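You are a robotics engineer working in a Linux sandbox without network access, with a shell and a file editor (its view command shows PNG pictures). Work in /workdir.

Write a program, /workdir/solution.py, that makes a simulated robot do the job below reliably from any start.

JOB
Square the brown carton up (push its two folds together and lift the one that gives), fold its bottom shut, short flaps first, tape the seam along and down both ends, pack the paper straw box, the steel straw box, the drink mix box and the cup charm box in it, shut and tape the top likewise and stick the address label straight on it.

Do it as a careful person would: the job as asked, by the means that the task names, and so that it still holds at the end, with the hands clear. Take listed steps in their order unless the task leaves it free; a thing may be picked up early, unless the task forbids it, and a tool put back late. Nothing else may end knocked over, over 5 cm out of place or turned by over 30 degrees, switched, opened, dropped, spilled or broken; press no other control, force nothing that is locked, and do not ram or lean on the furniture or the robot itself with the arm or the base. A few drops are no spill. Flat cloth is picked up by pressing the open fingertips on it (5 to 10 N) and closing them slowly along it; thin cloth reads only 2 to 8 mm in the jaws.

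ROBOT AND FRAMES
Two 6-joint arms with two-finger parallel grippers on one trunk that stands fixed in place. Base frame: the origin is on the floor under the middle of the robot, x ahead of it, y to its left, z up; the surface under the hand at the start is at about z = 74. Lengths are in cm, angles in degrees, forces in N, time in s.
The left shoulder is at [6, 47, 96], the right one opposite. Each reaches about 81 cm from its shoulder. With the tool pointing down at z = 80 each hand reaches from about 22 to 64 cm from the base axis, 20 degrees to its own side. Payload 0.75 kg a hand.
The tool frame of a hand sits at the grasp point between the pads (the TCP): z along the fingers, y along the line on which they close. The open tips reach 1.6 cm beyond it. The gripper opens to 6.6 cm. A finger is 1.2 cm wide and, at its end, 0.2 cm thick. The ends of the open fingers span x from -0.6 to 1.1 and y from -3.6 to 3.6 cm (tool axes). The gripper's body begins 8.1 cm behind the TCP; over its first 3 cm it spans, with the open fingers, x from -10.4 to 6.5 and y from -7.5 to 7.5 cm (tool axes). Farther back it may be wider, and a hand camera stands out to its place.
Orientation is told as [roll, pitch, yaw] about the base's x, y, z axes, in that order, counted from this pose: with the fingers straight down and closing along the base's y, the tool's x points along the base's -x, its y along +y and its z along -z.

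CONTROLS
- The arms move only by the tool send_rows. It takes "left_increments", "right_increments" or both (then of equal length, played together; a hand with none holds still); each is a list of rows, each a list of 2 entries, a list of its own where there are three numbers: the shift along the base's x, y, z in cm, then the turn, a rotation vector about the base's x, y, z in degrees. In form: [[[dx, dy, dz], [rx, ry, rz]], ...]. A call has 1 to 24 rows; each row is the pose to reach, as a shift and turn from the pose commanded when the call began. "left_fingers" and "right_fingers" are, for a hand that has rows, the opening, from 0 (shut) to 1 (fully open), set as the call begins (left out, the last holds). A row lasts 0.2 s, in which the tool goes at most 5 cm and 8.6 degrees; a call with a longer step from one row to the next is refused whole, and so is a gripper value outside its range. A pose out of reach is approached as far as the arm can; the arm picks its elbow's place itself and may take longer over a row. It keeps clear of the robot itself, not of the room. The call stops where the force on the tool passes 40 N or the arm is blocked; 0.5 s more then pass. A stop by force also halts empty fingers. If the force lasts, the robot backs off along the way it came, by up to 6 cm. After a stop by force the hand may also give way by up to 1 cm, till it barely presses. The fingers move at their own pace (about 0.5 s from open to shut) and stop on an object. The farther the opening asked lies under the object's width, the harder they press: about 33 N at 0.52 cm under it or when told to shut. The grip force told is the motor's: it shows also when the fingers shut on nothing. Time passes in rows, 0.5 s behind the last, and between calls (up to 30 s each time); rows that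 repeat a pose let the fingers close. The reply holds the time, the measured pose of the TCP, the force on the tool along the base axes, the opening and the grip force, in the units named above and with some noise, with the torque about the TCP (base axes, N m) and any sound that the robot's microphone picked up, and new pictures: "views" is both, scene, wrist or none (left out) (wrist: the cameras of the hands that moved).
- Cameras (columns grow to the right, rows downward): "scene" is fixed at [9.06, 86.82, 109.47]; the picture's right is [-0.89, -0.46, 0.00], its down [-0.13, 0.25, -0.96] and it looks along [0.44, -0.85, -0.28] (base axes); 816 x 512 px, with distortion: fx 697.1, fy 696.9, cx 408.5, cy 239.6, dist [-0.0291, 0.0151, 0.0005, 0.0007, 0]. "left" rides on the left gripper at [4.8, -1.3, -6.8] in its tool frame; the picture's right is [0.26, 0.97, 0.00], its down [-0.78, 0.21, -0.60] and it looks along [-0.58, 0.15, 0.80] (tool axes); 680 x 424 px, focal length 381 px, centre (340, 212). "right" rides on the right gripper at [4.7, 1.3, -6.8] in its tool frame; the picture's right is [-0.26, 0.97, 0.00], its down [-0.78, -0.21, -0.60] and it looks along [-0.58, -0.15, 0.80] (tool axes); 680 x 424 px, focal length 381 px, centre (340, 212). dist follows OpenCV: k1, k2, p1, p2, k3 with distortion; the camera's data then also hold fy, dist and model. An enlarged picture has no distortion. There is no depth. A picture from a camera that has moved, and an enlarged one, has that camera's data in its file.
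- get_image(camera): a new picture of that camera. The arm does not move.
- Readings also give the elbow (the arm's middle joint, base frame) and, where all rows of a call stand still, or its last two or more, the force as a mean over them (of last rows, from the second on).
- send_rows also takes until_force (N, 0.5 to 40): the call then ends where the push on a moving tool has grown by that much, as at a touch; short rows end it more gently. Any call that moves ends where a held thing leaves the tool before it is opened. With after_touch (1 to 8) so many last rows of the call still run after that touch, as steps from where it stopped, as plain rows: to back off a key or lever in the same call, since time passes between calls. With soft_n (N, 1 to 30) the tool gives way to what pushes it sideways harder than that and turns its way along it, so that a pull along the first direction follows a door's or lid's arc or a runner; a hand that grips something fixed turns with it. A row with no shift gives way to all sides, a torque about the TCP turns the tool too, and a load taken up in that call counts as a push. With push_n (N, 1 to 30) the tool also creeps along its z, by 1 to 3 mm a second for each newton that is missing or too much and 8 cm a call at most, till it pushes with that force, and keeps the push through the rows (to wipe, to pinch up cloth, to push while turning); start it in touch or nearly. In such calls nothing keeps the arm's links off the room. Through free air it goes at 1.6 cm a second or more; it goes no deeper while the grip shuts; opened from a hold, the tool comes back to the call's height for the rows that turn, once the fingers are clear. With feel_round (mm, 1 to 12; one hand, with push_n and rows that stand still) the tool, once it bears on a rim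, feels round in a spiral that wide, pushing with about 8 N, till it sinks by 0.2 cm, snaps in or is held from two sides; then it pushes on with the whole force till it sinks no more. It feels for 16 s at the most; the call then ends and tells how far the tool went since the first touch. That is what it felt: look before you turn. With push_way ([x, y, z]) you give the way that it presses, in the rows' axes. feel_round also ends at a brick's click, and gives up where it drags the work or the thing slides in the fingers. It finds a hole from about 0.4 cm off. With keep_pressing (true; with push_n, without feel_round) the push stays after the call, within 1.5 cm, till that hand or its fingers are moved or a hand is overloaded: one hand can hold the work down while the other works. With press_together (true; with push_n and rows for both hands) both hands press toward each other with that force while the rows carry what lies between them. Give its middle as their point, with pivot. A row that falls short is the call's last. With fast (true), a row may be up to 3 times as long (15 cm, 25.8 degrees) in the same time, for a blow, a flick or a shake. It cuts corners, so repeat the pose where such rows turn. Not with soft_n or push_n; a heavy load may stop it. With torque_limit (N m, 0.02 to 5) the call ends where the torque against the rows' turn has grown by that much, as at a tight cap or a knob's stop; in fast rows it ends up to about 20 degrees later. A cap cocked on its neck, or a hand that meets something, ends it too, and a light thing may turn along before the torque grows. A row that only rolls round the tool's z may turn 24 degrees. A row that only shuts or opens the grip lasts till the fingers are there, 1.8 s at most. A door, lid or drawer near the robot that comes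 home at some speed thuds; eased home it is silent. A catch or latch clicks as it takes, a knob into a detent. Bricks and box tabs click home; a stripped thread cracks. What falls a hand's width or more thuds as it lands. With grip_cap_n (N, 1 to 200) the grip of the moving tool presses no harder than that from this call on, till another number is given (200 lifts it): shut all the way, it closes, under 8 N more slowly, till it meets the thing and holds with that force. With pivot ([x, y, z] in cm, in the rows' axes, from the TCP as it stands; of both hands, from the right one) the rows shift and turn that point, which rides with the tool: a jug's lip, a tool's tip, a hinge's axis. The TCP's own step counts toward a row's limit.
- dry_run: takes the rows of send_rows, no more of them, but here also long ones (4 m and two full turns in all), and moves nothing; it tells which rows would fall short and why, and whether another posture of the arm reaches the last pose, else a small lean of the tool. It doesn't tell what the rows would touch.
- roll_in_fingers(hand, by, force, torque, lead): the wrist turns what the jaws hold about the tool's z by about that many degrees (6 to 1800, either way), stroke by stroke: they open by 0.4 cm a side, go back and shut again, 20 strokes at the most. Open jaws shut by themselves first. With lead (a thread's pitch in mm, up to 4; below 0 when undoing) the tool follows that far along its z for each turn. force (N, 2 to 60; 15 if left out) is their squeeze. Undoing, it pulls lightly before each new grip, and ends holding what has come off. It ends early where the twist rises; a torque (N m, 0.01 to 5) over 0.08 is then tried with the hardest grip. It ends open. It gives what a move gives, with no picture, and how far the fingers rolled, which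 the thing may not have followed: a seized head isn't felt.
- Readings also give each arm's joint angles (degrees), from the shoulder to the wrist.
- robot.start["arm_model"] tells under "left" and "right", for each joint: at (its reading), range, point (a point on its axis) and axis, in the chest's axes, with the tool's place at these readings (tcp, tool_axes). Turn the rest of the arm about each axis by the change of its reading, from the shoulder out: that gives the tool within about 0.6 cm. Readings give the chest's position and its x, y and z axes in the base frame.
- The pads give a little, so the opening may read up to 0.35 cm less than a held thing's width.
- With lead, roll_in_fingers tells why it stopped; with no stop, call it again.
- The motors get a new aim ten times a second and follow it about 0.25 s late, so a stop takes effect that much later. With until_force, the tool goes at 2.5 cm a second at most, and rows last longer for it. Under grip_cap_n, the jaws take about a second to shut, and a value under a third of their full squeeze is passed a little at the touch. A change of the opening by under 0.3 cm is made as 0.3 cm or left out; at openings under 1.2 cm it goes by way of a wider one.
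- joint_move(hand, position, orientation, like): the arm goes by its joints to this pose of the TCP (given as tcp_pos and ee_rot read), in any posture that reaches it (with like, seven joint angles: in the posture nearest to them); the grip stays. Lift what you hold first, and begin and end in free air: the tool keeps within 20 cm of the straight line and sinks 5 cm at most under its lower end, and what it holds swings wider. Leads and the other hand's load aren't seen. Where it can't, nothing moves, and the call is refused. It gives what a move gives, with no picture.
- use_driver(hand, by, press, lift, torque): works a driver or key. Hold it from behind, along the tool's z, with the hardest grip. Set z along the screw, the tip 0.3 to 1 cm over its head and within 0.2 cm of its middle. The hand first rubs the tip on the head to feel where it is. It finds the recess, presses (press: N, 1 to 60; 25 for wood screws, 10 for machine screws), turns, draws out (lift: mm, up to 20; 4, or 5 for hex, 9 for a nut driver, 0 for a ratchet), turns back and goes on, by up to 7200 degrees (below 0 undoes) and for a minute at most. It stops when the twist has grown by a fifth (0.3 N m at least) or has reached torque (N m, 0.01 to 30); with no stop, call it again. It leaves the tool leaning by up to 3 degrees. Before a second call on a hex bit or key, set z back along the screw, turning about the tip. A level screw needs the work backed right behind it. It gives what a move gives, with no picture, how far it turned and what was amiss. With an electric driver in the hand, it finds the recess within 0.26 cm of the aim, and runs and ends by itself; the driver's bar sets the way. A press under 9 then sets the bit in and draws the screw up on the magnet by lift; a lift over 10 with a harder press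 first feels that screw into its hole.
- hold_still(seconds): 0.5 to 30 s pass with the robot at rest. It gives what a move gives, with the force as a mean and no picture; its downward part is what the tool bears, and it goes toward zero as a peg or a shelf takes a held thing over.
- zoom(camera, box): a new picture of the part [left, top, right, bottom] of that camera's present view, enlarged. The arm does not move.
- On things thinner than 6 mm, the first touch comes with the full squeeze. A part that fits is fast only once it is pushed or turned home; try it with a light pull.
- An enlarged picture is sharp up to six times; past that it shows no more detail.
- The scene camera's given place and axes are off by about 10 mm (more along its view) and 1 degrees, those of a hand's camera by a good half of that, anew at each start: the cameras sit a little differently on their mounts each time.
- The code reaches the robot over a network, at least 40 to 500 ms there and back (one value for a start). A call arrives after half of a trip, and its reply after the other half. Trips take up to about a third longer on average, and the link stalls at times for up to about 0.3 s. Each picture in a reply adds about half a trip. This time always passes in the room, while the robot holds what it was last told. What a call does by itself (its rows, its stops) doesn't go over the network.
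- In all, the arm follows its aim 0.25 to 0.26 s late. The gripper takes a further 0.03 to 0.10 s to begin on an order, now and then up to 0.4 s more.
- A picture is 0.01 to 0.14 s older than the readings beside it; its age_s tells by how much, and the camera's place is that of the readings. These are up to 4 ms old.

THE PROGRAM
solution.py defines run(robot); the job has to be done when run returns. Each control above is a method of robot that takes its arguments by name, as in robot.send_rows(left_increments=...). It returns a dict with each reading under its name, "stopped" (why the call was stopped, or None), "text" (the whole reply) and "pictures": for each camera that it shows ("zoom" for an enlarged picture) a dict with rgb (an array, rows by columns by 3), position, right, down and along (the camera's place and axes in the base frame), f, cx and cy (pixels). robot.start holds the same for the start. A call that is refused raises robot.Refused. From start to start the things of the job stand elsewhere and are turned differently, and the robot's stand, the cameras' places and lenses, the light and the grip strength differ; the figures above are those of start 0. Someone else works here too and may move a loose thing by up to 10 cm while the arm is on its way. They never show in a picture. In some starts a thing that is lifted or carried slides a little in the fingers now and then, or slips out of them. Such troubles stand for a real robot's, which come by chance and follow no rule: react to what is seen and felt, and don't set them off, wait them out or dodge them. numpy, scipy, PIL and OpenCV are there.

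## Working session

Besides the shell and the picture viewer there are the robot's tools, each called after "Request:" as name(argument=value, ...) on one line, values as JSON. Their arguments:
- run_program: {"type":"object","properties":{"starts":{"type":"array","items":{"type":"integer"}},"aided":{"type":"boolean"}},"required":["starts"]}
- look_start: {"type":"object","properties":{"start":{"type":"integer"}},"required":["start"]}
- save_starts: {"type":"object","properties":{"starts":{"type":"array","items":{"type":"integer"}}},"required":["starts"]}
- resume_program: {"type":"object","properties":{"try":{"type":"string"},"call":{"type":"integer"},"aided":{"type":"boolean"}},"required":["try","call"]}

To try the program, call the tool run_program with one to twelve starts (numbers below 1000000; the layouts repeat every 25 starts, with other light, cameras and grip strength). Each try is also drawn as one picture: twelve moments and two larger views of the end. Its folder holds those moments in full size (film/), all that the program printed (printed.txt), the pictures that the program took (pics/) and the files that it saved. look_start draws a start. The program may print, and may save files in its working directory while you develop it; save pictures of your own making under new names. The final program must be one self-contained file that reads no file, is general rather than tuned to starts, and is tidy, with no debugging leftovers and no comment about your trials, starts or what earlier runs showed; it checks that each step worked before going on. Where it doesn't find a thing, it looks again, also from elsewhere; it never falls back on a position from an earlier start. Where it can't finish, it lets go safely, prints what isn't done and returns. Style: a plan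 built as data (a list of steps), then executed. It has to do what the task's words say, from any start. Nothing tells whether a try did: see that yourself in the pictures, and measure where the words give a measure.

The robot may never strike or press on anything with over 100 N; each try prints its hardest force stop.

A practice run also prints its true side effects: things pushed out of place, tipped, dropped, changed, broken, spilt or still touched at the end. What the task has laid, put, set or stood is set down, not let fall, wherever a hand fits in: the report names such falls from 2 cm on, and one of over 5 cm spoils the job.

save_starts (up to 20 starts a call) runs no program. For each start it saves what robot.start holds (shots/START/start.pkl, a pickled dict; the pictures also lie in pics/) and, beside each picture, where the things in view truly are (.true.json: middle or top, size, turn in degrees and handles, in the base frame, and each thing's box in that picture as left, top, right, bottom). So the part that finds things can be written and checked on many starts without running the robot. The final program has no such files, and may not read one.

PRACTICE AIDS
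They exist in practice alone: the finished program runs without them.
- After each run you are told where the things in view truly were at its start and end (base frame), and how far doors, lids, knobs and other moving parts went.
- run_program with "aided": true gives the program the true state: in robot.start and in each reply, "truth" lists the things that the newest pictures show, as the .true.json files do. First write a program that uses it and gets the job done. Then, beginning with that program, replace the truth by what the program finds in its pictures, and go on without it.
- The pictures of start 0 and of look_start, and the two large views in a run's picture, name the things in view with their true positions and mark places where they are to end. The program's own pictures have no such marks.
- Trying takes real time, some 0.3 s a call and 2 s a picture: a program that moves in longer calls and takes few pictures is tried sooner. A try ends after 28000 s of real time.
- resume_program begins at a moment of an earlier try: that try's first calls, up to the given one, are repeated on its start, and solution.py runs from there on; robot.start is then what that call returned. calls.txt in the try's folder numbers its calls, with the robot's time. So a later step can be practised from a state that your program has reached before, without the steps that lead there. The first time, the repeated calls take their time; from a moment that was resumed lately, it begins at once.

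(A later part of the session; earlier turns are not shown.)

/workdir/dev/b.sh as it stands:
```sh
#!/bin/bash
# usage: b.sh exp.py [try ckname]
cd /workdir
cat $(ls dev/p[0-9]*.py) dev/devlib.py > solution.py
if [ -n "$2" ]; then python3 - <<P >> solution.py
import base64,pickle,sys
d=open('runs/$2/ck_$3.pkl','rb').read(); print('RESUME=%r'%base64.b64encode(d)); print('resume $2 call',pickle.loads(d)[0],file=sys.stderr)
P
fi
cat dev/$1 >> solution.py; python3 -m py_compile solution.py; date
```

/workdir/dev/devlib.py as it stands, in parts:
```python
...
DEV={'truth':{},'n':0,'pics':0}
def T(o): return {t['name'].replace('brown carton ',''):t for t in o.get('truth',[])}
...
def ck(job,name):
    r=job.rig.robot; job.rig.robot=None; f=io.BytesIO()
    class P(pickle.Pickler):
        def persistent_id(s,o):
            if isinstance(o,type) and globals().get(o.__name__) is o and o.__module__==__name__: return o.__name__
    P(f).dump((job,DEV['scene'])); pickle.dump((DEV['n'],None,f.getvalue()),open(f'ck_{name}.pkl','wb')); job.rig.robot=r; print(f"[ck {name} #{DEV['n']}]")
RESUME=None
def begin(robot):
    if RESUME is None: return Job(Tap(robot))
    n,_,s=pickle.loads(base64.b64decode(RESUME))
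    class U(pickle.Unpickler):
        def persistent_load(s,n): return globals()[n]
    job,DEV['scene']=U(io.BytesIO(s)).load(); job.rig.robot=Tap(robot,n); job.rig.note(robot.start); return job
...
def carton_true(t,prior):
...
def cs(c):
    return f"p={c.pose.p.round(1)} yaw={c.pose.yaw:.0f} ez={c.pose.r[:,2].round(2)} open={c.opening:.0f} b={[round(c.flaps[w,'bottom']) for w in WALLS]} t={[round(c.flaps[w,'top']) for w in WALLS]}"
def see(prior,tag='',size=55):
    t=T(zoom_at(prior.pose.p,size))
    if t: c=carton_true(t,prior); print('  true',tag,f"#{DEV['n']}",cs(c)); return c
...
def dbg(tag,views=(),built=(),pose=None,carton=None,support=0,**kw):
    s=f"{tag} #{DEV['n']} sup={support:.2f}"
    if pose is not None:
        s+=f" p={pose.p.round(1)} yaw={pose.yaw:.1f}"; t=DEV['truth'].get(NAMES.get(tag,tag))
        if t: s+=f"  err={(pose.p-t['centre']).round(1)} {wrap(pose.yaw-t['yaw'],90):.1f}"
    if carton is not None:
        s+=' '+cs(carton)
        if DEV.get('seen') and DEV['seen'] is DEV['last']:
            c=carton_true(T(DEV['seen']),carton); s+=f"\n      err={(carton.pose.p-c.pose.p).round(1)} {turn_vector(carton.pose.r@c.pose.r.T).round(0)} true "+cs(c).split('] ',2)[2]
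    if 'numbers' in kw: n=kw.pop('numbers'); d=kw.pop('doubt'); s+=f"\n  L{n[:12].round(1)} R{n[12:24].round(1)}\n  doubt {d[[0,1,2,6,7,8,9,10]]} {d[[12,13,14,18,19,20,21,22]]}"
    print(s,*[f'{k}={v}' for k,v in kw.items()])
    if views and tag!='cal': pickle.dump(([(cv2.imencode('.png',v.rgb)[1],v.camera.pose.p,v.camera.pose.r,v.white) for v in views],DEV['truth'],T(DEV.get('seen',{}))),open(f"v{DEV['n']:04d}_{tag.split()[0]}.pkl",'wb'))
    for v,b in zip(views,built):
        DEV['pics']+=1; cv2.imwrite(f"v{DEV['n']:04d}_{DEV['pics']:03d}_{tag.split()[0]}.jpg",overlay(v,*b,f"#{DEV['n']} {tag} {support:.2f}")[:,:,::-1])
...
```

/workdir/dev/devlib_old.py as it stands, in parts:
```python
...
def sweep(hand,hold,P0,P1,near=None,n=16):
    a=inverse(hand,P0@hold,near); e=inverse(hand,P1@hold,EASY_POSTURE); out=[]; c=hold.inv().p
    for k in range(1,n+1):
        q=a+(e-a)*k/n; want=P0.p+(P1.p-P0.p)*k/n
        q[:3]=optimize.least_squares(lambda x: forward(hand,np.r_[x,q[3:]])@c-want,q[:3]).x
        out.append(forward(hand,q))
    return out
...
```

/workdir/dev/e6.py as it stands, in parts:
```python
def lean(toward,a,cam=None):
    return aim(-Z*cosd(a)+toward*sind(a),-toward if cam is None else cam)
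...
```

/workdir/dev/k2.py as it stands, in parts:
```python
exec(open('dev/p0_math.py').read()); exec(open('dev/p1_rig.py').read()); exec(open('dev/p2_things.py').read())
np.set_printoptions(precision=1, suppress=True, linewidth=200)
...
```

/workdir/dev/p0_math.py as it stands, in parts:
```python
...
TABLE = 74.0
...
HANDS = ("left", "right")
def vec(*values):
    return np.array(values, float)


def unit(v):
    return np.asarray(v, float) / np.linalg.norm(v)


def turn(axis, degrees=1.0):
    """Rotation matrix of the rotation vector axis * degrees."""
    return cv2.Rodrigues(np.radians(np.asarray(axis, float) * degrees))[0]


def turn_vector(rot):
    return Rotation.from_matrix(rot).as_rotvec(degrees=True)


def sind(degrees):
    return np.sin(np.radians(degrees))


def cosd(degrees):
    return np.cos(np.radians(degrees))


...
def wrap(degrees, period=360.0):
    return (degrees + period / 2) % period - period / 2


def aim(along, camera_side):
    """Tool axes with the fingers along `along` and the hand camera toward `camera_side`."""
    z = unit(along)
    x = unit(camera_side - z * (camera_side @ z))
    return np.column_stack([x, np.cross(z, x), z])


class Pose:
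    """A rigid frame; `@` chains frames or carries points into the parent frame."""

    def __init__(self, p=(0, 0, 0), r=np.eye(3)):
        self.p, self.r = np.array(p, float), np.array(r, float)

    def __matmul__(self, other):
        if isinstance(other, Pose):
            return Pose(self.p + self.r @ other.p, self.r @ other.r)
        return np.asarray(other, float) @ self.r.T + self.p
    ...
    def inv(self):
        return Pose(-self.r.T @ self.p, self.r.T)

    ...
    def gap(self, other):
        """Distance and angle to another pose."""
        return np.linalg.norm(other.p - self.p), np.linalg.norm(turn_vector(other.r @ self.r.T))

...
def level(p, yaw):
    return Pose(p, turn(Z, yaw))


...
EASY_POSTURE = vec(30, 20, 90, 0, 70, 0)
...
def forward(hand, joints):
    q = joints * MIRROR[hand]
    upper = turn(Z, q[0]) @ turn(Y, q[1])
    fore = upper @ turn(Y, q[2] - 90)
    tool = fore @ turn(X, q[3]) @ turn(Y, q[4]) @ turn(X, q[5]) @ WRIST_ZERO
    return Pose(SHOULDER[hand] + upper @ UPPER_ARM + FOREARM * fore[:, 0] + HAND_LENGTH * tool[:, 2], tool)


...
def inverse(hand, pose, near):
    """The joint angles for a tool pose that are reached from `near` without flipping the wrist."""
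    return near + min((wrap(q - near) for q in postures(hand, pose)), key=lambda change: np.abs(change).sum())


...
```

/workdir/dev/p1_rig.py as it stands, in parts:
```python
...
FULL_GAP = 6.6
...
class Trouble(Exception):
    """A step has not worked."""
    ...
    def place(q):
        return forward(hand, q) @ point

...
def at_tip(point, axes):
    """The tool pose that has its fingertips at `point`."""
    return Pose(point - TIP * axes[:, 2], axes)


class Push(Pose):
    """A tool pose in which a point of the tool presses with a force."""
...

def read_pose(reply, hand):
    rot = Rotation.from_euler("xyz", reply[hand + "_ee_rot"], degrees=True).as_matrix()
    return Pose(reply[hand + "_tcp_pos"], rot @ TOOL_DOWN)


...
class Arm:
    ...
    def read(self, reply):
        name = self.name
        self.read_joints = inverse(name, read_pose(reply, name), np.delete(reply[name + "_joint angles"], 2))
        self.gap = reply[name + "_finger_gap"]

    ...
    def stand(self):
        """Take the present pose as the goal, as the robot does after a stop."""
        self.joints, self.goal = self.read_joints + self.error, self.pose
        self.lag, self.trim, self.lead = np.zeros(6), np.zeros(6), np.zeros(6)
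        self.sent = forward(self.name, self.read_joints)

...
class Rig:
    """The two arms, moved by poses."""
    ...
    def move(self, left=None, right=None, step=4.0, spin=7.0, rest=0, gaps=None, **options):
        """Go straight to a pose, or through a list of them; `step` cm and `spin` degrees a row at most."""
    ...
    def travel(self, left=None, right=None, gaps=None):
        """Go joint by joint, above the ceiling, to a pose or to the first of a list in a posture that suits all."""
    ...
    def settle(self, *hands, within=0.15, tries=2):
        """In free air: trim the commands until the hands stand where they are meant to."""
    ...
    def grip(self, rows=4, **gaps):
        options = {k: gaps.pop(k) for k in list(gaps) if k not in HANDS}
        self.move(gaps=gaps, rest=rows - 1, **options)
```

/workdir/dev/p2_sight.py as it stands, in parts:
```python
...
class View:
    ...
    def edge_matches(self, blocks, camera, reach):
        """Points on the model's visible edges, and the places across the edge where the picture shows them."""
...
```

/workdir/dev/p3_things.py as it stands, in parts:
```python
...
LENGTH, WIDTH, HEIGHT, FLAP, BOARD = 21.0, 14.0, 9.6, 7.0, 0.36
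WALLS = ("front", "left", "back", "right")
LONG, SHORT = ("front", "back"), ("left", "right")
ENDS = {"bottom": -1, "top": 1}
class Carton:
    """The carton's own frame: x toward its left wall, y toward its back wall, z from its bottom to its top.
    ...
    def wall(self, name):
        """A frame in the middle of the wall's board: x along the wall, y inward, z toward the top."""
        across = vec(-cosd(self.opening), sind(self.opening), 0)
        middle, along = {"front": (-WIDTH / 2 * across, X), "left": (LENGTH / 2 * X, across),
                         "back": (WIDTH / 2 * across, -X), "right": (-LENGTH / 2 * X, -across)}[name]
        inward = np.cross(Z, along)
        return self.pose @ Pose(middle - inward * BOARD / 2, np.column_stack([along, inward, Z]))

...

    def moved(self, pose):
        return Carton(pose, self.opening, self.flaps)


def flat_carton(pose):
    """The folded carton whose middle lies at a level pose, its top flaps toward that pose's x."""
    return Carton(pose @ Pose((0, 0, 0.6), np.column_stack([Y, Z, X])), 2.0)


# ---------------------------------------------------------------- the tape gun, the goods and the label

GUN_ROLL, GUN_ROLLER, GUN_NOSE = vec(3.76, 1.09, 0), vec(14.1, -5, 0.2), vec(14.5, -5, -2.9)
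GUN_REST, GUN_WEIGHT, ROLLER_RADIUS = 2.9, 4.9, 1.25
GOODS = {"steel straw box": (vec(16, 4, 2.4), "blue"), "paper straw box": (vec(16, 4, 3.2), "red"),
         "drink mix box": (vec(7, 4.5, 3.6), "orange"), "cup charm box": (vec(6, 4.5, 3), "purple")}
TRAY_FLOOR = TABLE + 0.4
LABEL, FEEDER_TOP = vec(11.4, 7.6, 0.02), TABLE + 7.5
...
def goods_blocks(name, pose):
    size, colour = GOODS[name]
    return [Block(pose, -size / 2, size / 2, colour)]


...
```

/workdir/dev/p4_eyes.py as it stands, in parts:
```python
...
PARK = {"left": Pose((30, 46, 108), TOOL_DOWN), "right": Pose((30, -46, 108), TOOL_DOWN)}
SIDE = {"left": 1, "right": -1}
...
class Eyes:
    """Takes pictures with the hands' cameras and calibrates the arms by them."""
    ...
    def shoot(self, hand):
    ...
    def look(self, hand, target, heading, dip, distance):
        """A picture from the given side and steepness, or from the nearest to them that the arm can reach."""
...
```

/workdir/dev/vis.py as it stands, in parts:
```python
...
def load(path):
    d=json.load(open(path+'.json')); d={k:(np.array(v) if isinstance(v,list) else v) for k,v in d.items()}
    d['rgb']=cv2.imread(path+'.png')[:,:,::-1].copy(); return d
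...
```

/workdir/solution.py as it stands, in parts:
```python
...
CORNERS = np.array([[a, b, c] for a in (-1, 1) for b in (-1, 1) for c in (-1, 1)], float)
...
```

View /workdir/m.png

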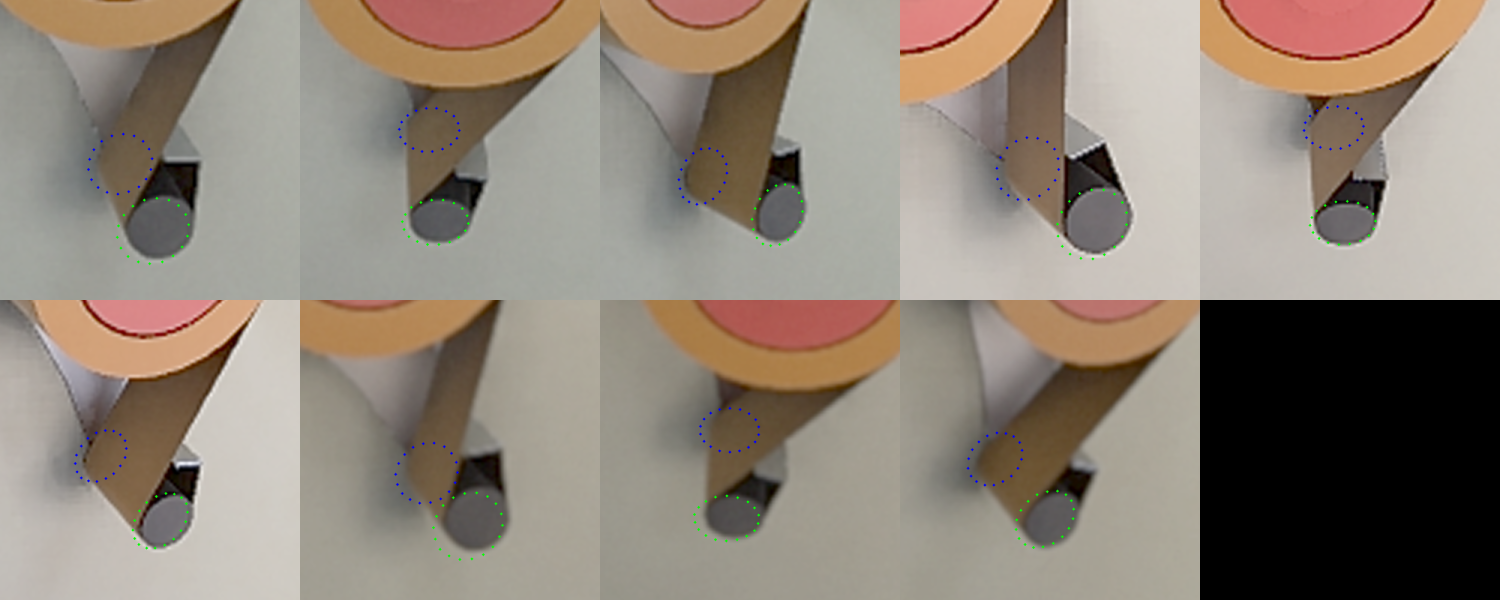

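```bash
cd /workdir && sed -i 's/vec(14.1, -5, 0.2)/vec(14.05, -4.9, 0.2)/' dev/p3_things.py && python3 - <<'E'
import json,glob,numpy as np
for s in range(25):
    t={}
    for f in glob.glob(f'shots/{s}/**/*.true.json',recursive=True):
        d=json.load(open(f)); d=d if isinstance(d,list) else d.get('things',d)
        for o in d: t[o['name']]=o
    if not t: continue
    c=t['brown carton']; C=np.array(c['centre'])
    def rel(n): 
        o=t.get(n); return '      -       ' if not o else f"{o['centre'][0]-C[0]:5.1f},{o['centre'][1]-C[1]:5.1f},{o['yaw']:3.0f}"
    if s==0: print(list(t)); print({k:t[k].get('size') for k in t if 'carton' not in k})
    tr=[k for k in t if 'tray' in k]
    print(f"{s:2d} C={C[0]:.1f},{C[1]:5.1f},{c['yaw']+90:3.0f} lab",rel('address label'),'gun',rel('red tape gun'),'tray',rel(tr[0] if tr else ''),'cup',rel('cup charm box'))
E
cat dev/clash.py | head -50
```

```text
['brown carton', 'paper straw box', 'brown carton inside', 'steel straw box', 'drink mix box', 'cup charm box', 'address label', 'brown carton back bottom flap', 'brown carton right bottom flap', 'brown carton front bottom flap', 'brown carton left bottom flap', 'white goods tray', 'brown carton back wall', 'brown carton left wall', 'brown carton back top flap', 'brown carton front top flap']
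{'paper straw box': [16.0, 4.0, 3.2], 'steel straw box': [16.0, 4.0, 2.4], 'drink mix box': [7.0, 4.5, 3.6], 'cup charm box': [6.0, 4.5, 3.0], 'address label': [7.6, 11.4, 0.0], 'white goods tray': [22.0, 22.0, 1.2]}
 0 C=49.2,  4.8, -5 lab  10.1,-31.6,-80 gun       -        tray   2.8, 32.4,-94 cup  -2.9, 25.5, -4
 1 C=49.0,  4.2,-13 lab  10.4,-31.2,-90 gun       -        tray   3.3, 33.3,-85 cup  -1.3, 25.6,  5
 2 C=48.1,  3.2,  3 lab   9.9,-30.3,-89 gun       -        tray  -0.7, 34.3,-83 cup  -5.0, 26.4,  7
 3 C=50.5, -6.6, 11 lab   8.7,-30.5,-80 gun       -        tray  -1.8, 35.6,-96 cup  -7.7, 28.9, -6
 4 C=49.1, -5.0, 18 lab  10.3,-32.0,-90 gun       -        tray   3.1, 33.5,-92 cup  -2.4, 26.4, -2
 5 C=46.0,  8.9,  4 lab   8.1,-31.0,-83 gun  -0.3,-47.4,  0 tray  -3.1, 34.6,-83 cup  -7.4, 26.8,  7
 6 C=46.4,  9.2, 10 lab   8.0,-31.2,-90 gun  -1.5,-48.7,  5 tray  -1.5, 33.5,-97 cup  -7.5, 26.9, -7
 7 C=47.3, -5.5,  7 lab  11.0,-31.8,-86 gun       -        tray       -        cup  -2.2, 26.4, 12
 8 C=47.1, -1.6,  4 lab  13.0,-30.6,-89 gun       -        tray   0.9, 33.8,-98 cup  -5.2, 27.3, -8
 9 C=42.4, -5.9,  8 lab   8.6,-30.5,-93 gun       -        tray   2.8, 35.1,-97 cup  -3.2, 28.5, -7
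10 C=45.6, -1.7,  9 lab   8.7,-30.8,-88 gun       -        tray  -2.8, 34.0,-100 cup  -9.3, 27.8,-10
11 C=44.8, -5.3,  7 lab   7.0,-31.6,-84 gun       -        tray   1.2, 33.2,-80 cup  -2.7, 25.1, 10
12 C=48.4,-11.0,  5 lab   7.9,-30.9,-81 gun       -        tray       -        cup  -3.9, 27.0, -5
13 C=46.0, -6.5, 15 lab   6.9,-30.9,-88 gun       -        tray  -3.6, 35.7,-94 cup  -9.3, 28.7, -4
14 C=42.7,  4.5, -5 lab  11.7,-31.5,-90 gun       -        tray   0.0, 34.2,-103 cup  -6.7, 28.2,-13
15 C=47.8, -6.8,-22 lab  10.8,-29.6,-87 gun       -        tray   3.5, 34.7,-80 cup  -0.3, 26.7, 10
16 C=44.0,  4.0,  0 lab   8.2,-30.4,-86 gun       -        tray   2.8, 34.1,-95 cup  -3.0, 27.3, -5
17 C=43.2, -5.4, -6 lab  10.1,-32.2,-87 gun       -        tray       -        cup  -5.2, 26.3,  2
18 C=44.0,  4.0,  0 lab   8.9,-30.5,-85 gun       -        tray  -1.1, 32.7,-88 cup  -6.0, 25.2,  2
19 C=42.6, -6.1,-15 lab   9.1,-30.6,-87 gun       -        tray       -        cup  -1.7, 25.2,  8
20 C=46.5, -1.9, 18 lab   7.9,-30.1,-90 gun       -        tray  -4.1, 35.9,-74 cup  -7.1, 27.5, 16
21 C=43.2,  0.0,  3 lab  11.4,-31.5,-83 gun       -        tray   4.1, 32.7,-77 cup   0.6, 24.5, 13
22 C=44.2,  4.5,  8 lab  10.2,-31.5,-90 gun       -        tray   0.5, 33.4,-89 cup  -4.5, 26.0,  1
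23 C=42.1, -1.5, -8 lab  12.0,-30.0,-85 gun       -        tray   4.2, 33.5,-89 cup  -0.9, 26.1,  1
24 C=46.5, -0.9,  3 lab   5.5,-31.3,-93 gun       -        tray  -4.4, 34.6,-74 cup  -7.4, 26.1, 16
import glob
for f in sorted(glob.glob('/workdir/dev/p[0-9]*.py'))+['/workdir/dev/devlib.py']: exec(open(f).read())
np.set_printoptions(precision=1, suppress=True, linewidth=200)
_g=np.array([[a,b,c] for a in np.linspace(-1,1,7) for b in np.linspace(-1,1,7) for c in np.linspace(-1,1,7) if sum(abs(v)==1 for v in (a,b,c))>=2])
class Box:
    def __init__(s,name,pose,lo,hi):
        lo,hi=np.array(lo,float),np.array(hi,float); s.name=name; s.P=pose@Pose((lo+hi)/2); s.h=np.abs(hi-lo)/2; s.pts=s.P@(_g*s.h); s.I=s.P.inv()
    def sdf(s,p):
        q=np.abs(s.I@p)-s.h; return np.linalg.norm(np.maximum(q,0),axis=1)+np.minimum(q.max(1),0)
def dist(a,b): return min(a.sdf(b.pts).min(),b.sdf(a.pts).min())
def seg(name,a,b,r):
    z=unit(b-a); R=aim(z,Z if abs(z[2])<.9 else X); return Box(name,Pose(a,R),[-r,-r,0],[r,r,np.linalg.norm(b-a)])
def hand_boxes(h,P,gap=0,arm=True):
    n=h[0]+'.'; B=[]; sy=-1 if h=='left' else 1
    for s in (1,-1):
        for z0,z1,x0,x1,t in ((1.6,.6,-.6,.7,.45),(.6,-.9,-1.4,1.1,.9),(-.9,-2.6,-2.4,1.6,1.5),(-2.6,-8.1,-3.6,2.2,2.3)):
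            B.append(Box(n+('tip' if z0>1 else 'finger'),P,[x0,s*gap/2,z1],[x1,s*(gap/2+t),z0]))
    B+=[Box(n+'cam',P,[3.8,sy*1.3-1,-8.2],[6.2,sy*1.3+1,-6.2]),Box(n+'rail',P,[-3,-7.5,-11],[3,7.5,-8.1]),Box(n+'d405',P,[-10.8,-2.2,-14.5],[-6.3,2.2,-10]),
        Box(n+'palm',P,[-3.6,-3.6,-17],[3.6,3.6,-11])]
    if arm:
        q=ik(h,P)[0]*MIRROR[h]; el=SHOULDER[h]+turn(Z,q[0])@turn(Y,q[1])@UPPER_ARM; w=P@vec(0,0,-19.97)
        B+=[Box(n+'wrist',P,[-4,-4,-24],[4,4,-17]),seg(n+'fore',el,w,3.8),seg(n+'upper',SHOULDER[h],el,4)]
    return B
def gun_boxes(G):
    B=[Box('g.handle',G,[-15.35,-2.93,-1.6],[-3.35,-.73,1.6]),Box('g.roller',G,[13,-6.1,-2.4],[15.2,-3.9,2.8]),Box('g.blade',G,[12.2,-3,-2.4],[12.8,-2.1,2.8])]
    for a in (0,30,60): B.append(Box('g.roll',G@Pose([3.15,.75,0],turn(Z,a)),[-5.3,-1.5,-2.4],[5.3,1.5,2.6])); B.append(Box('g.roll',G@Pose([3.15,.75,0],turn(Z,a+90)),[-5.3,-1.5,-2.4],[5.3,1.5,2.6]))
    return B
def carton_boxes(c):
    B=[]
    for w in WALLS:
        L=(LENGTH if w in LONG else WIDTH)/2
        B.append(Box('c.'+w,c.wall(w),[-L,-.18,-4.8],[L,.18,4.8]))
        for e in ENDS: B.append(Box(f'c.{w}.{e}',c.flap(w,e),[-L,-.18,0],[L,.18,7]))
    return B
TABLEBOX=[Box('table',Pose(),[20,-80,60],[90,80,74])]
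def clash(A,B,lim=2.5,skip=()):
    out={}
    for a in A:
        for b in B:
            if np.linalg.norm(a.P.p-b.P.p)-np.linalg.norm(a.h)-np.linalg.norm(b.h)>lim or any(k in a.name or k in b.name for k in skip): continue
            d=dist(a,b)
            if d<lim: out[a.name,b.name]=min(d,out.get((a.name,b.name),9))
    return ' '.join(f'{a}/{b}:{d:.1f}' for (a,b),d in sorted(out.items(),key=lambda t:t[1])[:5])
def span(h,P): return np.linalg.norm(P@vec(0,0,-19.97)-SHOULDER[h])
```

View /workdir/start0/pics/000_scene.png

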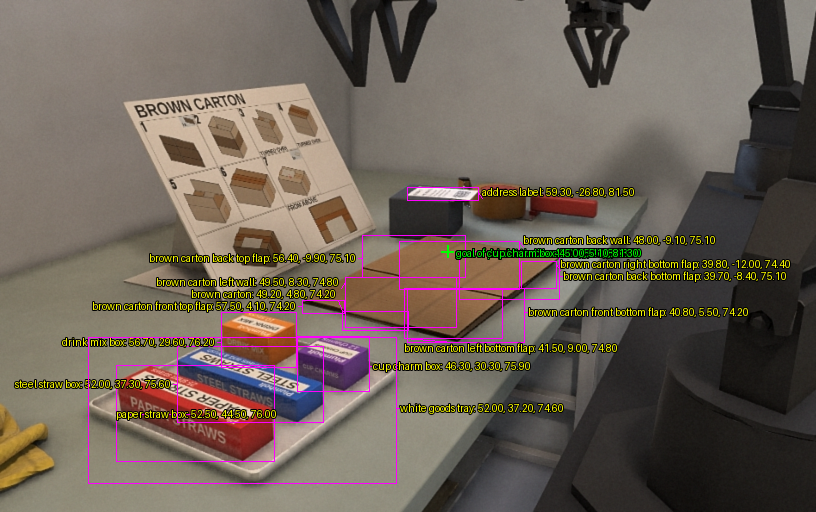

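```bash
cd /workdir && python3 - <<'E'
p='dev/p0_math.py'; s=open(p).read()
s=s.replace('''class Pose:
    """A rigid''','''def lean(toward, degrees, camera_side=None):
    """Tool axes with the fingers pointing down and by some degrees toward a level direction."""
    return aim(-Z * cosd(degrees) + toward * sind(degrees), -toward if camera_side is None else camera_side)


class Pose:
    """A rigid''',1)
open(p,'w').write(s)
p='dev/p3_things.py'; s=open(p).read()
s=s.replace('''    def moved(self, pose):
        return Carton(pose, self.opening, self.flaps)
''','''    def moved(self, pose):
        return Carton(pose, self.opening, self.flaps)

    def opened(self, opening):
        """The same carton at another opening, its front wall where it was."""
        shift = vec(cosd(self.opening) - cosd(opening), sind(opening) - sind(self.opening), 0) * WIDTH / 2
        return Carton(self.pose @ Pose(shift), opening, self.flaps)

    def bent(self, flaps):
        return Carton(self.pose, self.opening, {**self.flaps, **flaps})

    def footing(self):
        """For a carton that lies on its front wall: the level frame on the table under that wall's middle."""
        return level((*self.wall("front").p[:2], TABLE), self.pose.yaw - 90)
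''')
s=s.replace('''def flat_carton(pose):''','''def fit_carton(views, known, reach, swing, loose):
    """Fit the carton to pictures. `loose` tells by how much "opening" or any flap may differ from the known."""
    def model(pose, *angles):
        flaps = dict(zip(loose, angles))
        return known.moved(pose).opened(flaps.pop("opening", known.opening)).bent(flaps)

    def blocks(*numbers):
        return model(*numbers).blocks()

    def likeness(angles):
        trusts = [view.edge_matches(blocks(pose, *angles), view.camera, 4)[4] for view in views]
        return (np.concatenate(trusts) - 0.3).sum()

    pose, angles = known.pose, np.array([known.flaps.get(part, known.opening) for part in loose], float)
    pose, _, support = place(views, lambda at: blocks(at, *angles), pose, reach, swing)
    for index, leeway in enumerate(loose.values()):
        if leeway > 10:
            angles = max((angles + np.eye(len(loose))[index] * d for d in np.arange(-leeway, leeway + 1, 5)), key=likeness)
    pose, angles, support = place(views, blocks, pose, 0, 0, angles, np.minimum(list(loose.values()), 8))
    return model(pose, *angles), support


def flat_carton(pose):''')
open(p,'w').write(s)

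p='dev/p1_rig.py'; s=open(p).read()
s=s.replace('''def read_pose(''','''def sweep(hand, joints, hold, first, last, rows=16):
    """Tool poses that carry a held thing's middle along a straight line while the wrist joints turn evenly."""
    start, end = inverse(hand, first @ hold, joints), inverse(hand, last @ hold, EASY_POSTURE)
    poses = []
    for share in np.linspace(0, 1, rows + 1):
        q, wanted = start + share * (end - start), first.p + share * (last.p - first.p)
        q[:3] = optimize.least_squares(lambda arm: forward(hand, vec(*arm, *q[3:])) @ hold.inv().p - wanted, q[:3]).x
        poses.append(forward(hand, q))
    return poses


def read_pose(''',1)
open(p,'w').write(s)
E
cat > dev/p5_job.py <<'E'


# ---------------------------------------------------------------- keeping track of the things

class Bench:
    """What is known of the things on the table, and how it is found out."""

    def __init__(self, robot):
        self.rig = Rig(robot)
        self.eyes = Eyes(self.rig)
        self.carton = self.gun = self.gun_home = self.label = None
        self.goods = {}

    def search(self, what, hand, blocks_at, pose, sights, reach, swing, least=0.6):
        """Look for a thing from one (heading, dip, distance) after another until it is found."""
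        for sight in sights:
            view = self.eyes.look(hand, pose.p, *sight)
            found, _, support = place([view], blocks_at, pose, reach, swing)
            dbg(what, pose=found, support=support, views=[view], built=[(view.camera, blocks_at(found))])  # DEV
            if support > least:
                return found
        raise Trouble(f"the {what} was not found")

    def calibrate(self):
        self.rig.travel(**PARK, gaps=dict(left=FULL_GAP, right=FULL_GAP))
        sights = [(-50, 62, 50), (-70, 55, 52), (-30, 55, 52)]
        rough = self.search("flat carton", "left", lambda pose: flat_carton(pose).blocks(), level((46, -7, TABLE), 0),
                            sights, 20, 36, least=0.25)
        self.carton = flat_carton(self.eyes.calibrate(rough))

    def survey(self):
        middle = self.carton.pose.p
        self.find_label(level((middle[0] + 9, middle[1] - 24, FEEDER_TOP), 0))
        self.find_gun(level((self.label.p[0] - 9, self.label.p[1] - 17, TABLE + GUN_REST), 0))
        self.gun_home = self.gun
        self.rig.travel(right=PARK["right"])
        for name, (size, _) in GOODS.items():
            self.goods[name] = level((middle[0], middle[1] + 40, TRAY_FLOOR + size[2] / 2), 0)
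        self.find_goods(list(GOODS))
        self.rig.travel(left=PARK["left"])

    def find_label(self, near):
        sights = [(20, 70, 36), (0, 55, 34), (50, 60, 38)]
        self.label = self.search("label", "right", label_blocks, near, sights, 14, 30)

    def find_gun(self, near):
        sights = [(0, 78, 38), (-30, 60, 38), (30, 60, 42)]
        self.gun = self.search("tape gun", "right", gun_blocks, near, sights, 14, 36)

    def find_goods(self, names):
        """Find boxes near where they were last seen; a box that glare or a finger hides gets another look."""
        missing = list(names)
        for sight in [(0, 72, 36), (-45, 58, 36), (45, 58, 36), (0, 50, 40)]:
            view = self.eyes.look("left", np.mean([self.goods[name].p for name in missing], axis=0), *sight)
            for name in list(missing):
                pose, _, support = place([view], partial(goods_blocks, name), self.goods[name], 18, 36)
                dbg(name, pose=pose, support=support, views=[view], built=[(view.camera, goods_blocks(name, pose))])  # DEV
                if support > 0.55:
                    self.goods[name] = pose
                    missing.remove(name)
            if not missing:
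                return
        raise Trouble(f"the {missing[0]} was not found")

    def set_carton(self, carton):
        self.carton = carton
        self.rig.ceiling = max(FEEDER_TOP, *((b.pose @ (CORNERS * b.half))[:, 2].max() for b in carton.blocks())) + 2.5

    def find_carton(self, loose=None, hands=HANDS):
        """Look at the carton from both sides, and from elsewhere while the pictures leave doubt."""
        best, views = (None, 0), []
        for heading, dip in [(55, 52), (30, 62), (80, 45)]:
            for hand in hands:
                views.append(self.eyes.look(hand, self.carton.pose.p, -SIDE[hand] * heading, dip, 48))
            for reach, swing in [(3, 8), (12, 30)]:
                best = max(best, fit_carton(views, self.carton, reach, swing, loose or {}), key=lambda fit: fit[1])
                dbg('carton', carton=best[0], support=best[1], views=views, built=[(v.camera, best[0].blocks()) for v in views])  # DEV
                if best[1] > 0.7:
                    return self.set_carton(best[0])
        if best[1] < 0.5:
            raise Trouble("the carton was not found")
        self.set_carton(best[0])

    def carton_is_there(self, *hands):
        """A glance from where the hands stand. If the carton has been moved, it is looked for anew."""
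        views, before = [self.eyes.shoot(hand) for hand in hands], self.carton.pose
        carton, support = fit_carton(views, self.carton, 0, 0, {})
        dbg('glance', carton=carton, support=support, views=views, built=[(v.camera, carton.blocks()) for v in views])  # DEV
        if support > 0.55 and np.all(before.gap(carton.pose) < vec(1, 4)):
            return True
        self.find_carton()
        return False

    def approach(self, standoffs, gaps):
        """Bring the hands to the poses that standoffs() gives for the carton, which may be moved meanwhile."""
        for attempt in range(3):
            before, goals = self.carton.pose, standoffs()
            self.rig.travel(**goals, gaps={hand: FULL_GAP for hand in goals})
            if self.carton_is_there(*goals):
                break
            if np.all(before.gap(self.carton.pose) < vec(1, 4)):
                self.rig.travel(**standoffs())
                break
        else:
            raise Trouble("the carton does not stay where it is")
        self.rig.grip(rows=2, **gaps)
E
cat > dev/p6_fold.py <<'E'


# ---------------------------------------------------------------- squaring and folding the carton

RIGHT_FOLD = -LENGTH / 2 - WIDTH


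class Folding(Bench):
    """The steps that give the carton its shape."""

    def work_place(self, y, z, axes):
        """Where the standing carton is worked on: in reach of both arms, short of the label's feeder."""
        return Pose((np.clip(self.label.p[0] - 15, 36.5, 40), y, TABLE + z), axes)

    def align(self):
        """Slide the flat carton, caged by its bottom flaps, square to the robot and away from the feeder."""
        def cage(at, room, height, force=0):
            left = at_tip(vec(-8.3, LENGTH / 2 - BOARD + 0.7 + room, height), lean(-Y, 4))
            right = at_tip(vec(-8.3, RIGHT_FOLD + BOARD - 0.7 - room, height), lean(X, 16, -Y))
            down = -2.0 * Z * (height == 0)
            return dict(left=Push(at @ left, down - force * at.r[:, 1]), right=Push(at @ right, down + force * at.r[:, 1]))

        rig = self.rig
        for _ in range(3):
            footing = self.carton.footing()
            if abs(footing.yaw) < 7 and 34 < footing.p[1] - self.label.p[1] < 39:
                return
            self.approach(lambda: cage(self.carton.footing(), 1.5, 13), dict(left=5.3, right=0))
            footing = self.carton.footing()
            goal = level((min(footing.p[0], 47), self.label.p[1] + 36, TABLE), 0)
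            rig.move(**cage(footing, 1.5, 2), rest=1)
            rig.settle(*HANDS)
            rig.move(**cage(footing, 1.5, 0), step=1.5)
            rig.move(**cage(footing, 0, 0, 3), step=1)
            rig.move(**cage(goal, 0, 0, 3), step=1, spin=2.5, rest=2)
            rig.move(**cage(goal, 1.2, 1), step=1.5)
            rig.move(**cage(goal, 1.5, 13))
            self.set_carton(self.carton.moved(goal @ footing.inv() @ self.carton.pose))
            self.find_carton()
        raise Trouble("the flat carton does not slide into place")

    def open_carton(self):
        """Push the two folds together and lift the right one, which gives."""
        def left(y, z, tilt):
            return at_tip(vec(0, y, z), lean(-Y, tilt))

        def right(angle, radius=11.5, lift=0):
            return at_tip(vec(0, -LENGTH / 2 - radius * cosd(angle), 12.5 * sind(angle) - 0.3 + lift), lean(Y, 22))

        rig = self.rig
        self.approach(lambda: dict(left=self.carton.footing() @ left(13, 12, 8),
                                   right=self.carton.footing() @ right(0, 16, 13)), dict(left=5.3, right=5.3))
        at = self.carton.footing()
        goal = level((43, min(at.p[1], self.label.p[1] + 32, 4), TABLE), 0)
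        rig.move(left=at @ left(12.7, 2, 8), right=at @ right(0, 16, 2.3), rest=1)
        rig.settle(*HANDS)
        rig.move(left=at @ left(12.7, -0.5, 8), right=at @ right(0, 16), step=1.5)
        rig.move(left=at @ left(8, -0.5, 8), right=at @ right(0), step=1)
        rig.move(right=[at @ right(angle) for angle in (10, 20, 35, 45)], step=1.5)
        rig.move(left=goal @ left(9, 0.5, 42), right=goal @ right(50), step=1.5, spin=4)
        rig.move(right=[goal @ right(angle) for angle in (60, 70)], step=1.5, rest=6)
        rig.move(left=goal @ left(13, 4, 42), right=goal @ right(35, 15.5), step=1.5)
        rig.move(left=goal @ left(15, 18, 20), right=goal @ right(35, 16, 10))
        self.set_carton(self.carton.moved(goal @ at.inv() @ self.carton.pose).opened(35))
        self.find_carton({"opening": 35})
        if self.carton.opening < 18:
            raise Trouble("the carton has not opened")

    def square_carton(self):
        """With the front flap pinned down, push the walls past square so that they spring back to it."""
        def pin(x, z):
            return at_tip(vec(x, 1, z), lean(unit((1, -0.7, 0)), 45))

        def push(angle, room=0.9):
            return at_tip(vec(0, -LENGTH / 2, 0) + turn(X, -angle) @ vec(0, -12, -room), lean(Y, 35))

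        rig = self.rig
        self.approach(lambda: dict(left=self.carton.footing() @ pin(-15, 15),
                                   right=self.carton.footing() @ push(self.carton.opening, 4.5) + 12 * Z), dict(left=3, right=5.3))
        at, first = self.carton.footing(), int(self.carton.opening)
        rig.move(left=at @ pin(-13, 2.5), right=at @ push(first, 4.5), rest=1)
        rig.settle("left")
        rig.move(left=[at @ pin(-9.8, 2), at @ pin(-9.8, -0.6)], step=1.5, rest=1)
        rig.move(right=[at @ push(angle) for angle in range(first, 143, 5)], step=1.5, rest=12)
        rig.move(right=[at @ push(angle) for angle in range(140, 65, -10)], step=2)
        rig.move(left=[at @ pin(-9.8, 2), at @ pin(-15, 4), at @ pin(-16, 16)], right=at @ push(75, 4) + 8 * Z, step=2.5)
        self.set_carton(self.carton.opened(85))
        self.find_carton({"opening": 30})
        if self.carton.opening < 76:
            raise Trouble("the carton is not square")

    def stand_carton(self):
        """Take the lying carton by its upper bottom flap and stand it on its top flaps."""
        def pinch(back=0, lift=0):
            flap, side = self.carton.flap("back", "bottom"), self.carton.pose.r[:, 0]
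            axes = aim(-flap.r[:, 2] - side, -flap.r[:, 2])
            return Pose(flap @ vec(0, 0, 6) + side - back * axes[:, 2] + lift * Z, axes)

        rig = self.rig
        rig.travel(right=PARK["right"])
        self.approach(lambda: dict(left=pinch(8, 9)), dict(left=4.5))
        rig.move(left=pinch(6), rest=1)
        rig.settle("left")
        rig.move(left=pinch(), step=2, rest=1)
        rig.grip(left=0)
        if rig.left.gap < 0.1:
            raise Trouble("the flap is not between the fingers")
        hold = self.carton.pose.inv() @ pinch()
        goal = self.work_place(-6, HEIGHT / 2 + FLAP, np.column_stack([Y, X, -Z]))
        rig.move(left=sweep("left", rig.left.joints, hold, self.carton.pose + 8 * Z, goal + 2.5 * Z), step=2, spin=7.5)
        rig.move(left=(goal - 0.4 * Z) @ hold, step=1, rest=1)
        rig.grip(left=4)
        rig.move(left=rig.left.goal @ Pose(-7 * Z))
        self.set_carton(self.carton.moved(goal))
        self.find_carton({"opening": 8})

    def fold_short_flaps(self, end):
        """Push both at once, so that the carton stays, and far past level, since they spring back."""
        def push(wall, angle):
            tilt = np.interp(angle, [0, 90, 130], [38, 32, 22])
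            return at_tip(self.carton.flap(wall, end, angle) @ vec(0, -0.3, 5) + 1.3 * away,
                          lean(self.carton.wall(wall).r[:, 1], tilt, -away))

        def both(angles, lift=0):
            return {hand: [push(wall, angle) + lift * Z for angle in angles] for hand, wall in zip(HANDS, walls)}

        rig, flaps = self.rig, [(wall, end) for wall in SHORT]
        walls, away = self.carton.sides()[:2], self.carton.upright().r[:, 0]
        first = min(self.carton.flaps[flap] for flap in flaps) - 25
        self.approach(lambda: both([min(first, 0)], 10), dict(left=0, right=0))
        rig.move(**both([first]), rest=1)
        rig.settle(*HANDS)
        rig.move(**both(np.linspace(first, 150, 18)), step=1.5, rest=15)
        rig.move(**both(range(150, 59, -10)), step=2)
        rig.move(**both([50], 8))
        self.set_carton(self.carton.bent(dict.fromkeys(flaps, 78)))
        self.find_carton({"opening": 4, **dict.fromkeys(flaps, 30)})
        if min(self.carton.flaps[flap] for flap in flaps) < 65:
            raise Trouble("a short flap has sprung back")

    def fold_long_flaps(self, end):
        """One hand holds the short flaps under while the other turns the near flap over them; then the far flap."""
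        def pinch(hand, angle, back=0):
            flap, side = self.carton.flap(walls[hand], end, angle), SIDE[hand] * self.carton.upright().r[:, 1]
            axes = aim(-side - 0.25 * flap.r[:, 2], -flap.r[:, 2])
            return Pose(flap @ vec(0, 0, 4.6) + 9.8 * side - back * axes[:, 2], axes)

        def wedge(depth):
            top = self.carton.upright()
            return at_tip(top @ vec(2.3, 0, HEIGHT / 2 - BOARD / 2 - depth), aim(-Z, -top.r[:, 0]))

        def take(hand):
            rig.move(**{hand: pinch(hand, first[hand], 4)}, rest=1)
            rig.settle(hand)
            rig.move(**{hand: pinch(hand, first[hand])}, step=2, rest=1)
            rig.grip(**{hand: 0})
            if rig.arms[hand].gap < 0.1:
                raise Trouble("a long flap is not between the fingers")

        def roll(hand, low, high):
            return [pinch(hand, angle) for angle in np.linspace(low, high, 10)]

        rig, walls = self.rig, dict(zip(HANDS, self.carton.sides()[2:]))
        first = {hand: self.carton.flaps[wall, end] for hand, wall in walls.items()}
        self.approach(lambda: dict(left=[pinch("left", first["left"], 9) + 5 * Z] + roll("left", 0, 80), right=wedge(-12)),
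                      dict(left=3.5))
        take("left")
        rig.settle("right")
        rig.move(right=wedge(1.5), step=1.5, rest=1)
        rig.move(left=roll("left", first["left"], 50), rest=1)
        rig.move(right=wedge(-10), step=2)
        rig.move(left=roll("left", 50, 75))
        rig.travel(right=[pinch("right", first["right"], 8) + 4 * Z] + roll("right", 0, 80), gaps=dict(right=3.5))
        take("right")
        rig.move(right=roll("right", first["right"], 75), rest=12)
        rig.move(**{hand: roll(hand, 70, 45) for hand in HANDS})
        rig.grip(left=3, right=3)
        rig.move(**{hand: pinch(hand, 45, 6) for hand in HANDS}, step=2)
        flaps = [(wall, end) for wall in LONG]
        self.set_carton(self.carton.bent({**dict.fromkeys(flaps, 42), **{(wall, end): 85 for wall in SHORT}}))
        self.find_carton({"opening": 4, **dict.fromkeys(flaps, 35)})
        if min(self.carton.flaps[flap] for flap in flaps) < 28:
            raise Trouble("a long flap is not over the short ones")
E
python3 - <<'E'
p='/workdir/dev/p3_things.py'; s=open(p).read()
s=s.replace('''    def footing(self):''','''    def upright(self):
        """For a standing carton: the level frame in its middle with x away from the robot and y along the seam."""
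        return level(self.pose.p, wrap(self.pose.yaw - 90, 180))

    def sides(self):
        """For a standing carton: the walls on the robot's left and right, the near one and the far one."""
        return SHORT[::int(np.sign(self.pose.r[1, 0]))] + LONG[::int(np.sign(self.pose.r[0, 1]))]

    def footing(self):''')
open(p,'w').write(s)
p='/workdir/dev/devlib.py'; s=open(p).read()
s=s.replace('''        if DEV.get('seen') and DEV['seen'] is DEV['last']:
            c=carton_true(T(DEV['seen']),carton); s+=f"\\n      err={(carton.pose.p-c.pose.p).round(1)} {turn_vector(carton.pose.r@c.pose.r.T).round(0)} true "+cs(c).split('] ',2)[2]''','''        if DEV.get('seen') and DEV['seen'] is DEV['last']:
            c=carton_true(T(DEV['seen']),carton); s+=f" ERR={(carton.pose.p-c.pose.p).round(1)}{turn_vector(carton.pose.r@c.pose.r.T).round(0)} o{carton.opening-c.opening:.0f} "+' '.join(f'{k[0][0]}{k[1][0]}{carton.flaps[k]-v:.0f}' for k,v in c.flaps.items() if abs(carton.flaps[k]-v)>4)''')
s=s.replace('''return f"p={c.pose.p.round(1)} yaw={c.pose.yaw:.0f} ez={c.pose.r[:,2].round(2)} open={c.opening:.0f} b={[round(c.flaps[w,'bottom']) for w in WALLS]} t={[round(c.flaps[w,'top']) for w in WALLS]}"''','''return f"p={c.pose.p.round(1)} yaw={c.pose.yaw:.0f} ez={c.pose.r[2,2]:.2f} o={c.opening:.0f} "+' '.join(e[0]+'='+','.join(str(round(c.flaps[w,e])) for w in WALLS) for e in ENDS if any(abs(c.flaps[w,e])>2 for w in WALLS))''')
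s=s.replace("    print(s,*[f'{k}={v}' for k,v in kw.items()])","    if not (DEV.get('quiet') and support>DEV['quiet'] and tag!='carton'): print(s,*[f'{k}={v}' for k,v in kw.items()])")
s+='''def steps(j,*names):
    for n in names:
        n=n if isinstance(n,tuple) else (n,); print('==',*n)
        try: getattr(j,n[0])(*n[1:])
        except Trouble as e: print('TROUBLE',e); see(j.carton,'end'); return False
        ck(j,'_'.join(map(str,n)).replace(' ',''))
    return True
'''
s=s.replace("""; print(f"[ck {name} #{DEV['n']}]")""","")
open(p,'w').write(s)
E
cat > dev/p9_tmp.py <<'E'
class Job(Folding): pass
E
cat > dev/e27.py <<'E'
def run(robot):
    j=begin(robot); DEV['quiet']=.55
    steps(j,'calibrate','survey','align','open_carton','square_carton','stand_carton',('fold_short_flaps','bottom'),('fold_long_flaps','bottom'))
E
dev/b.sh e27.py
```

```text
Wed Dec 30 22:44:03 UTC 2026
```

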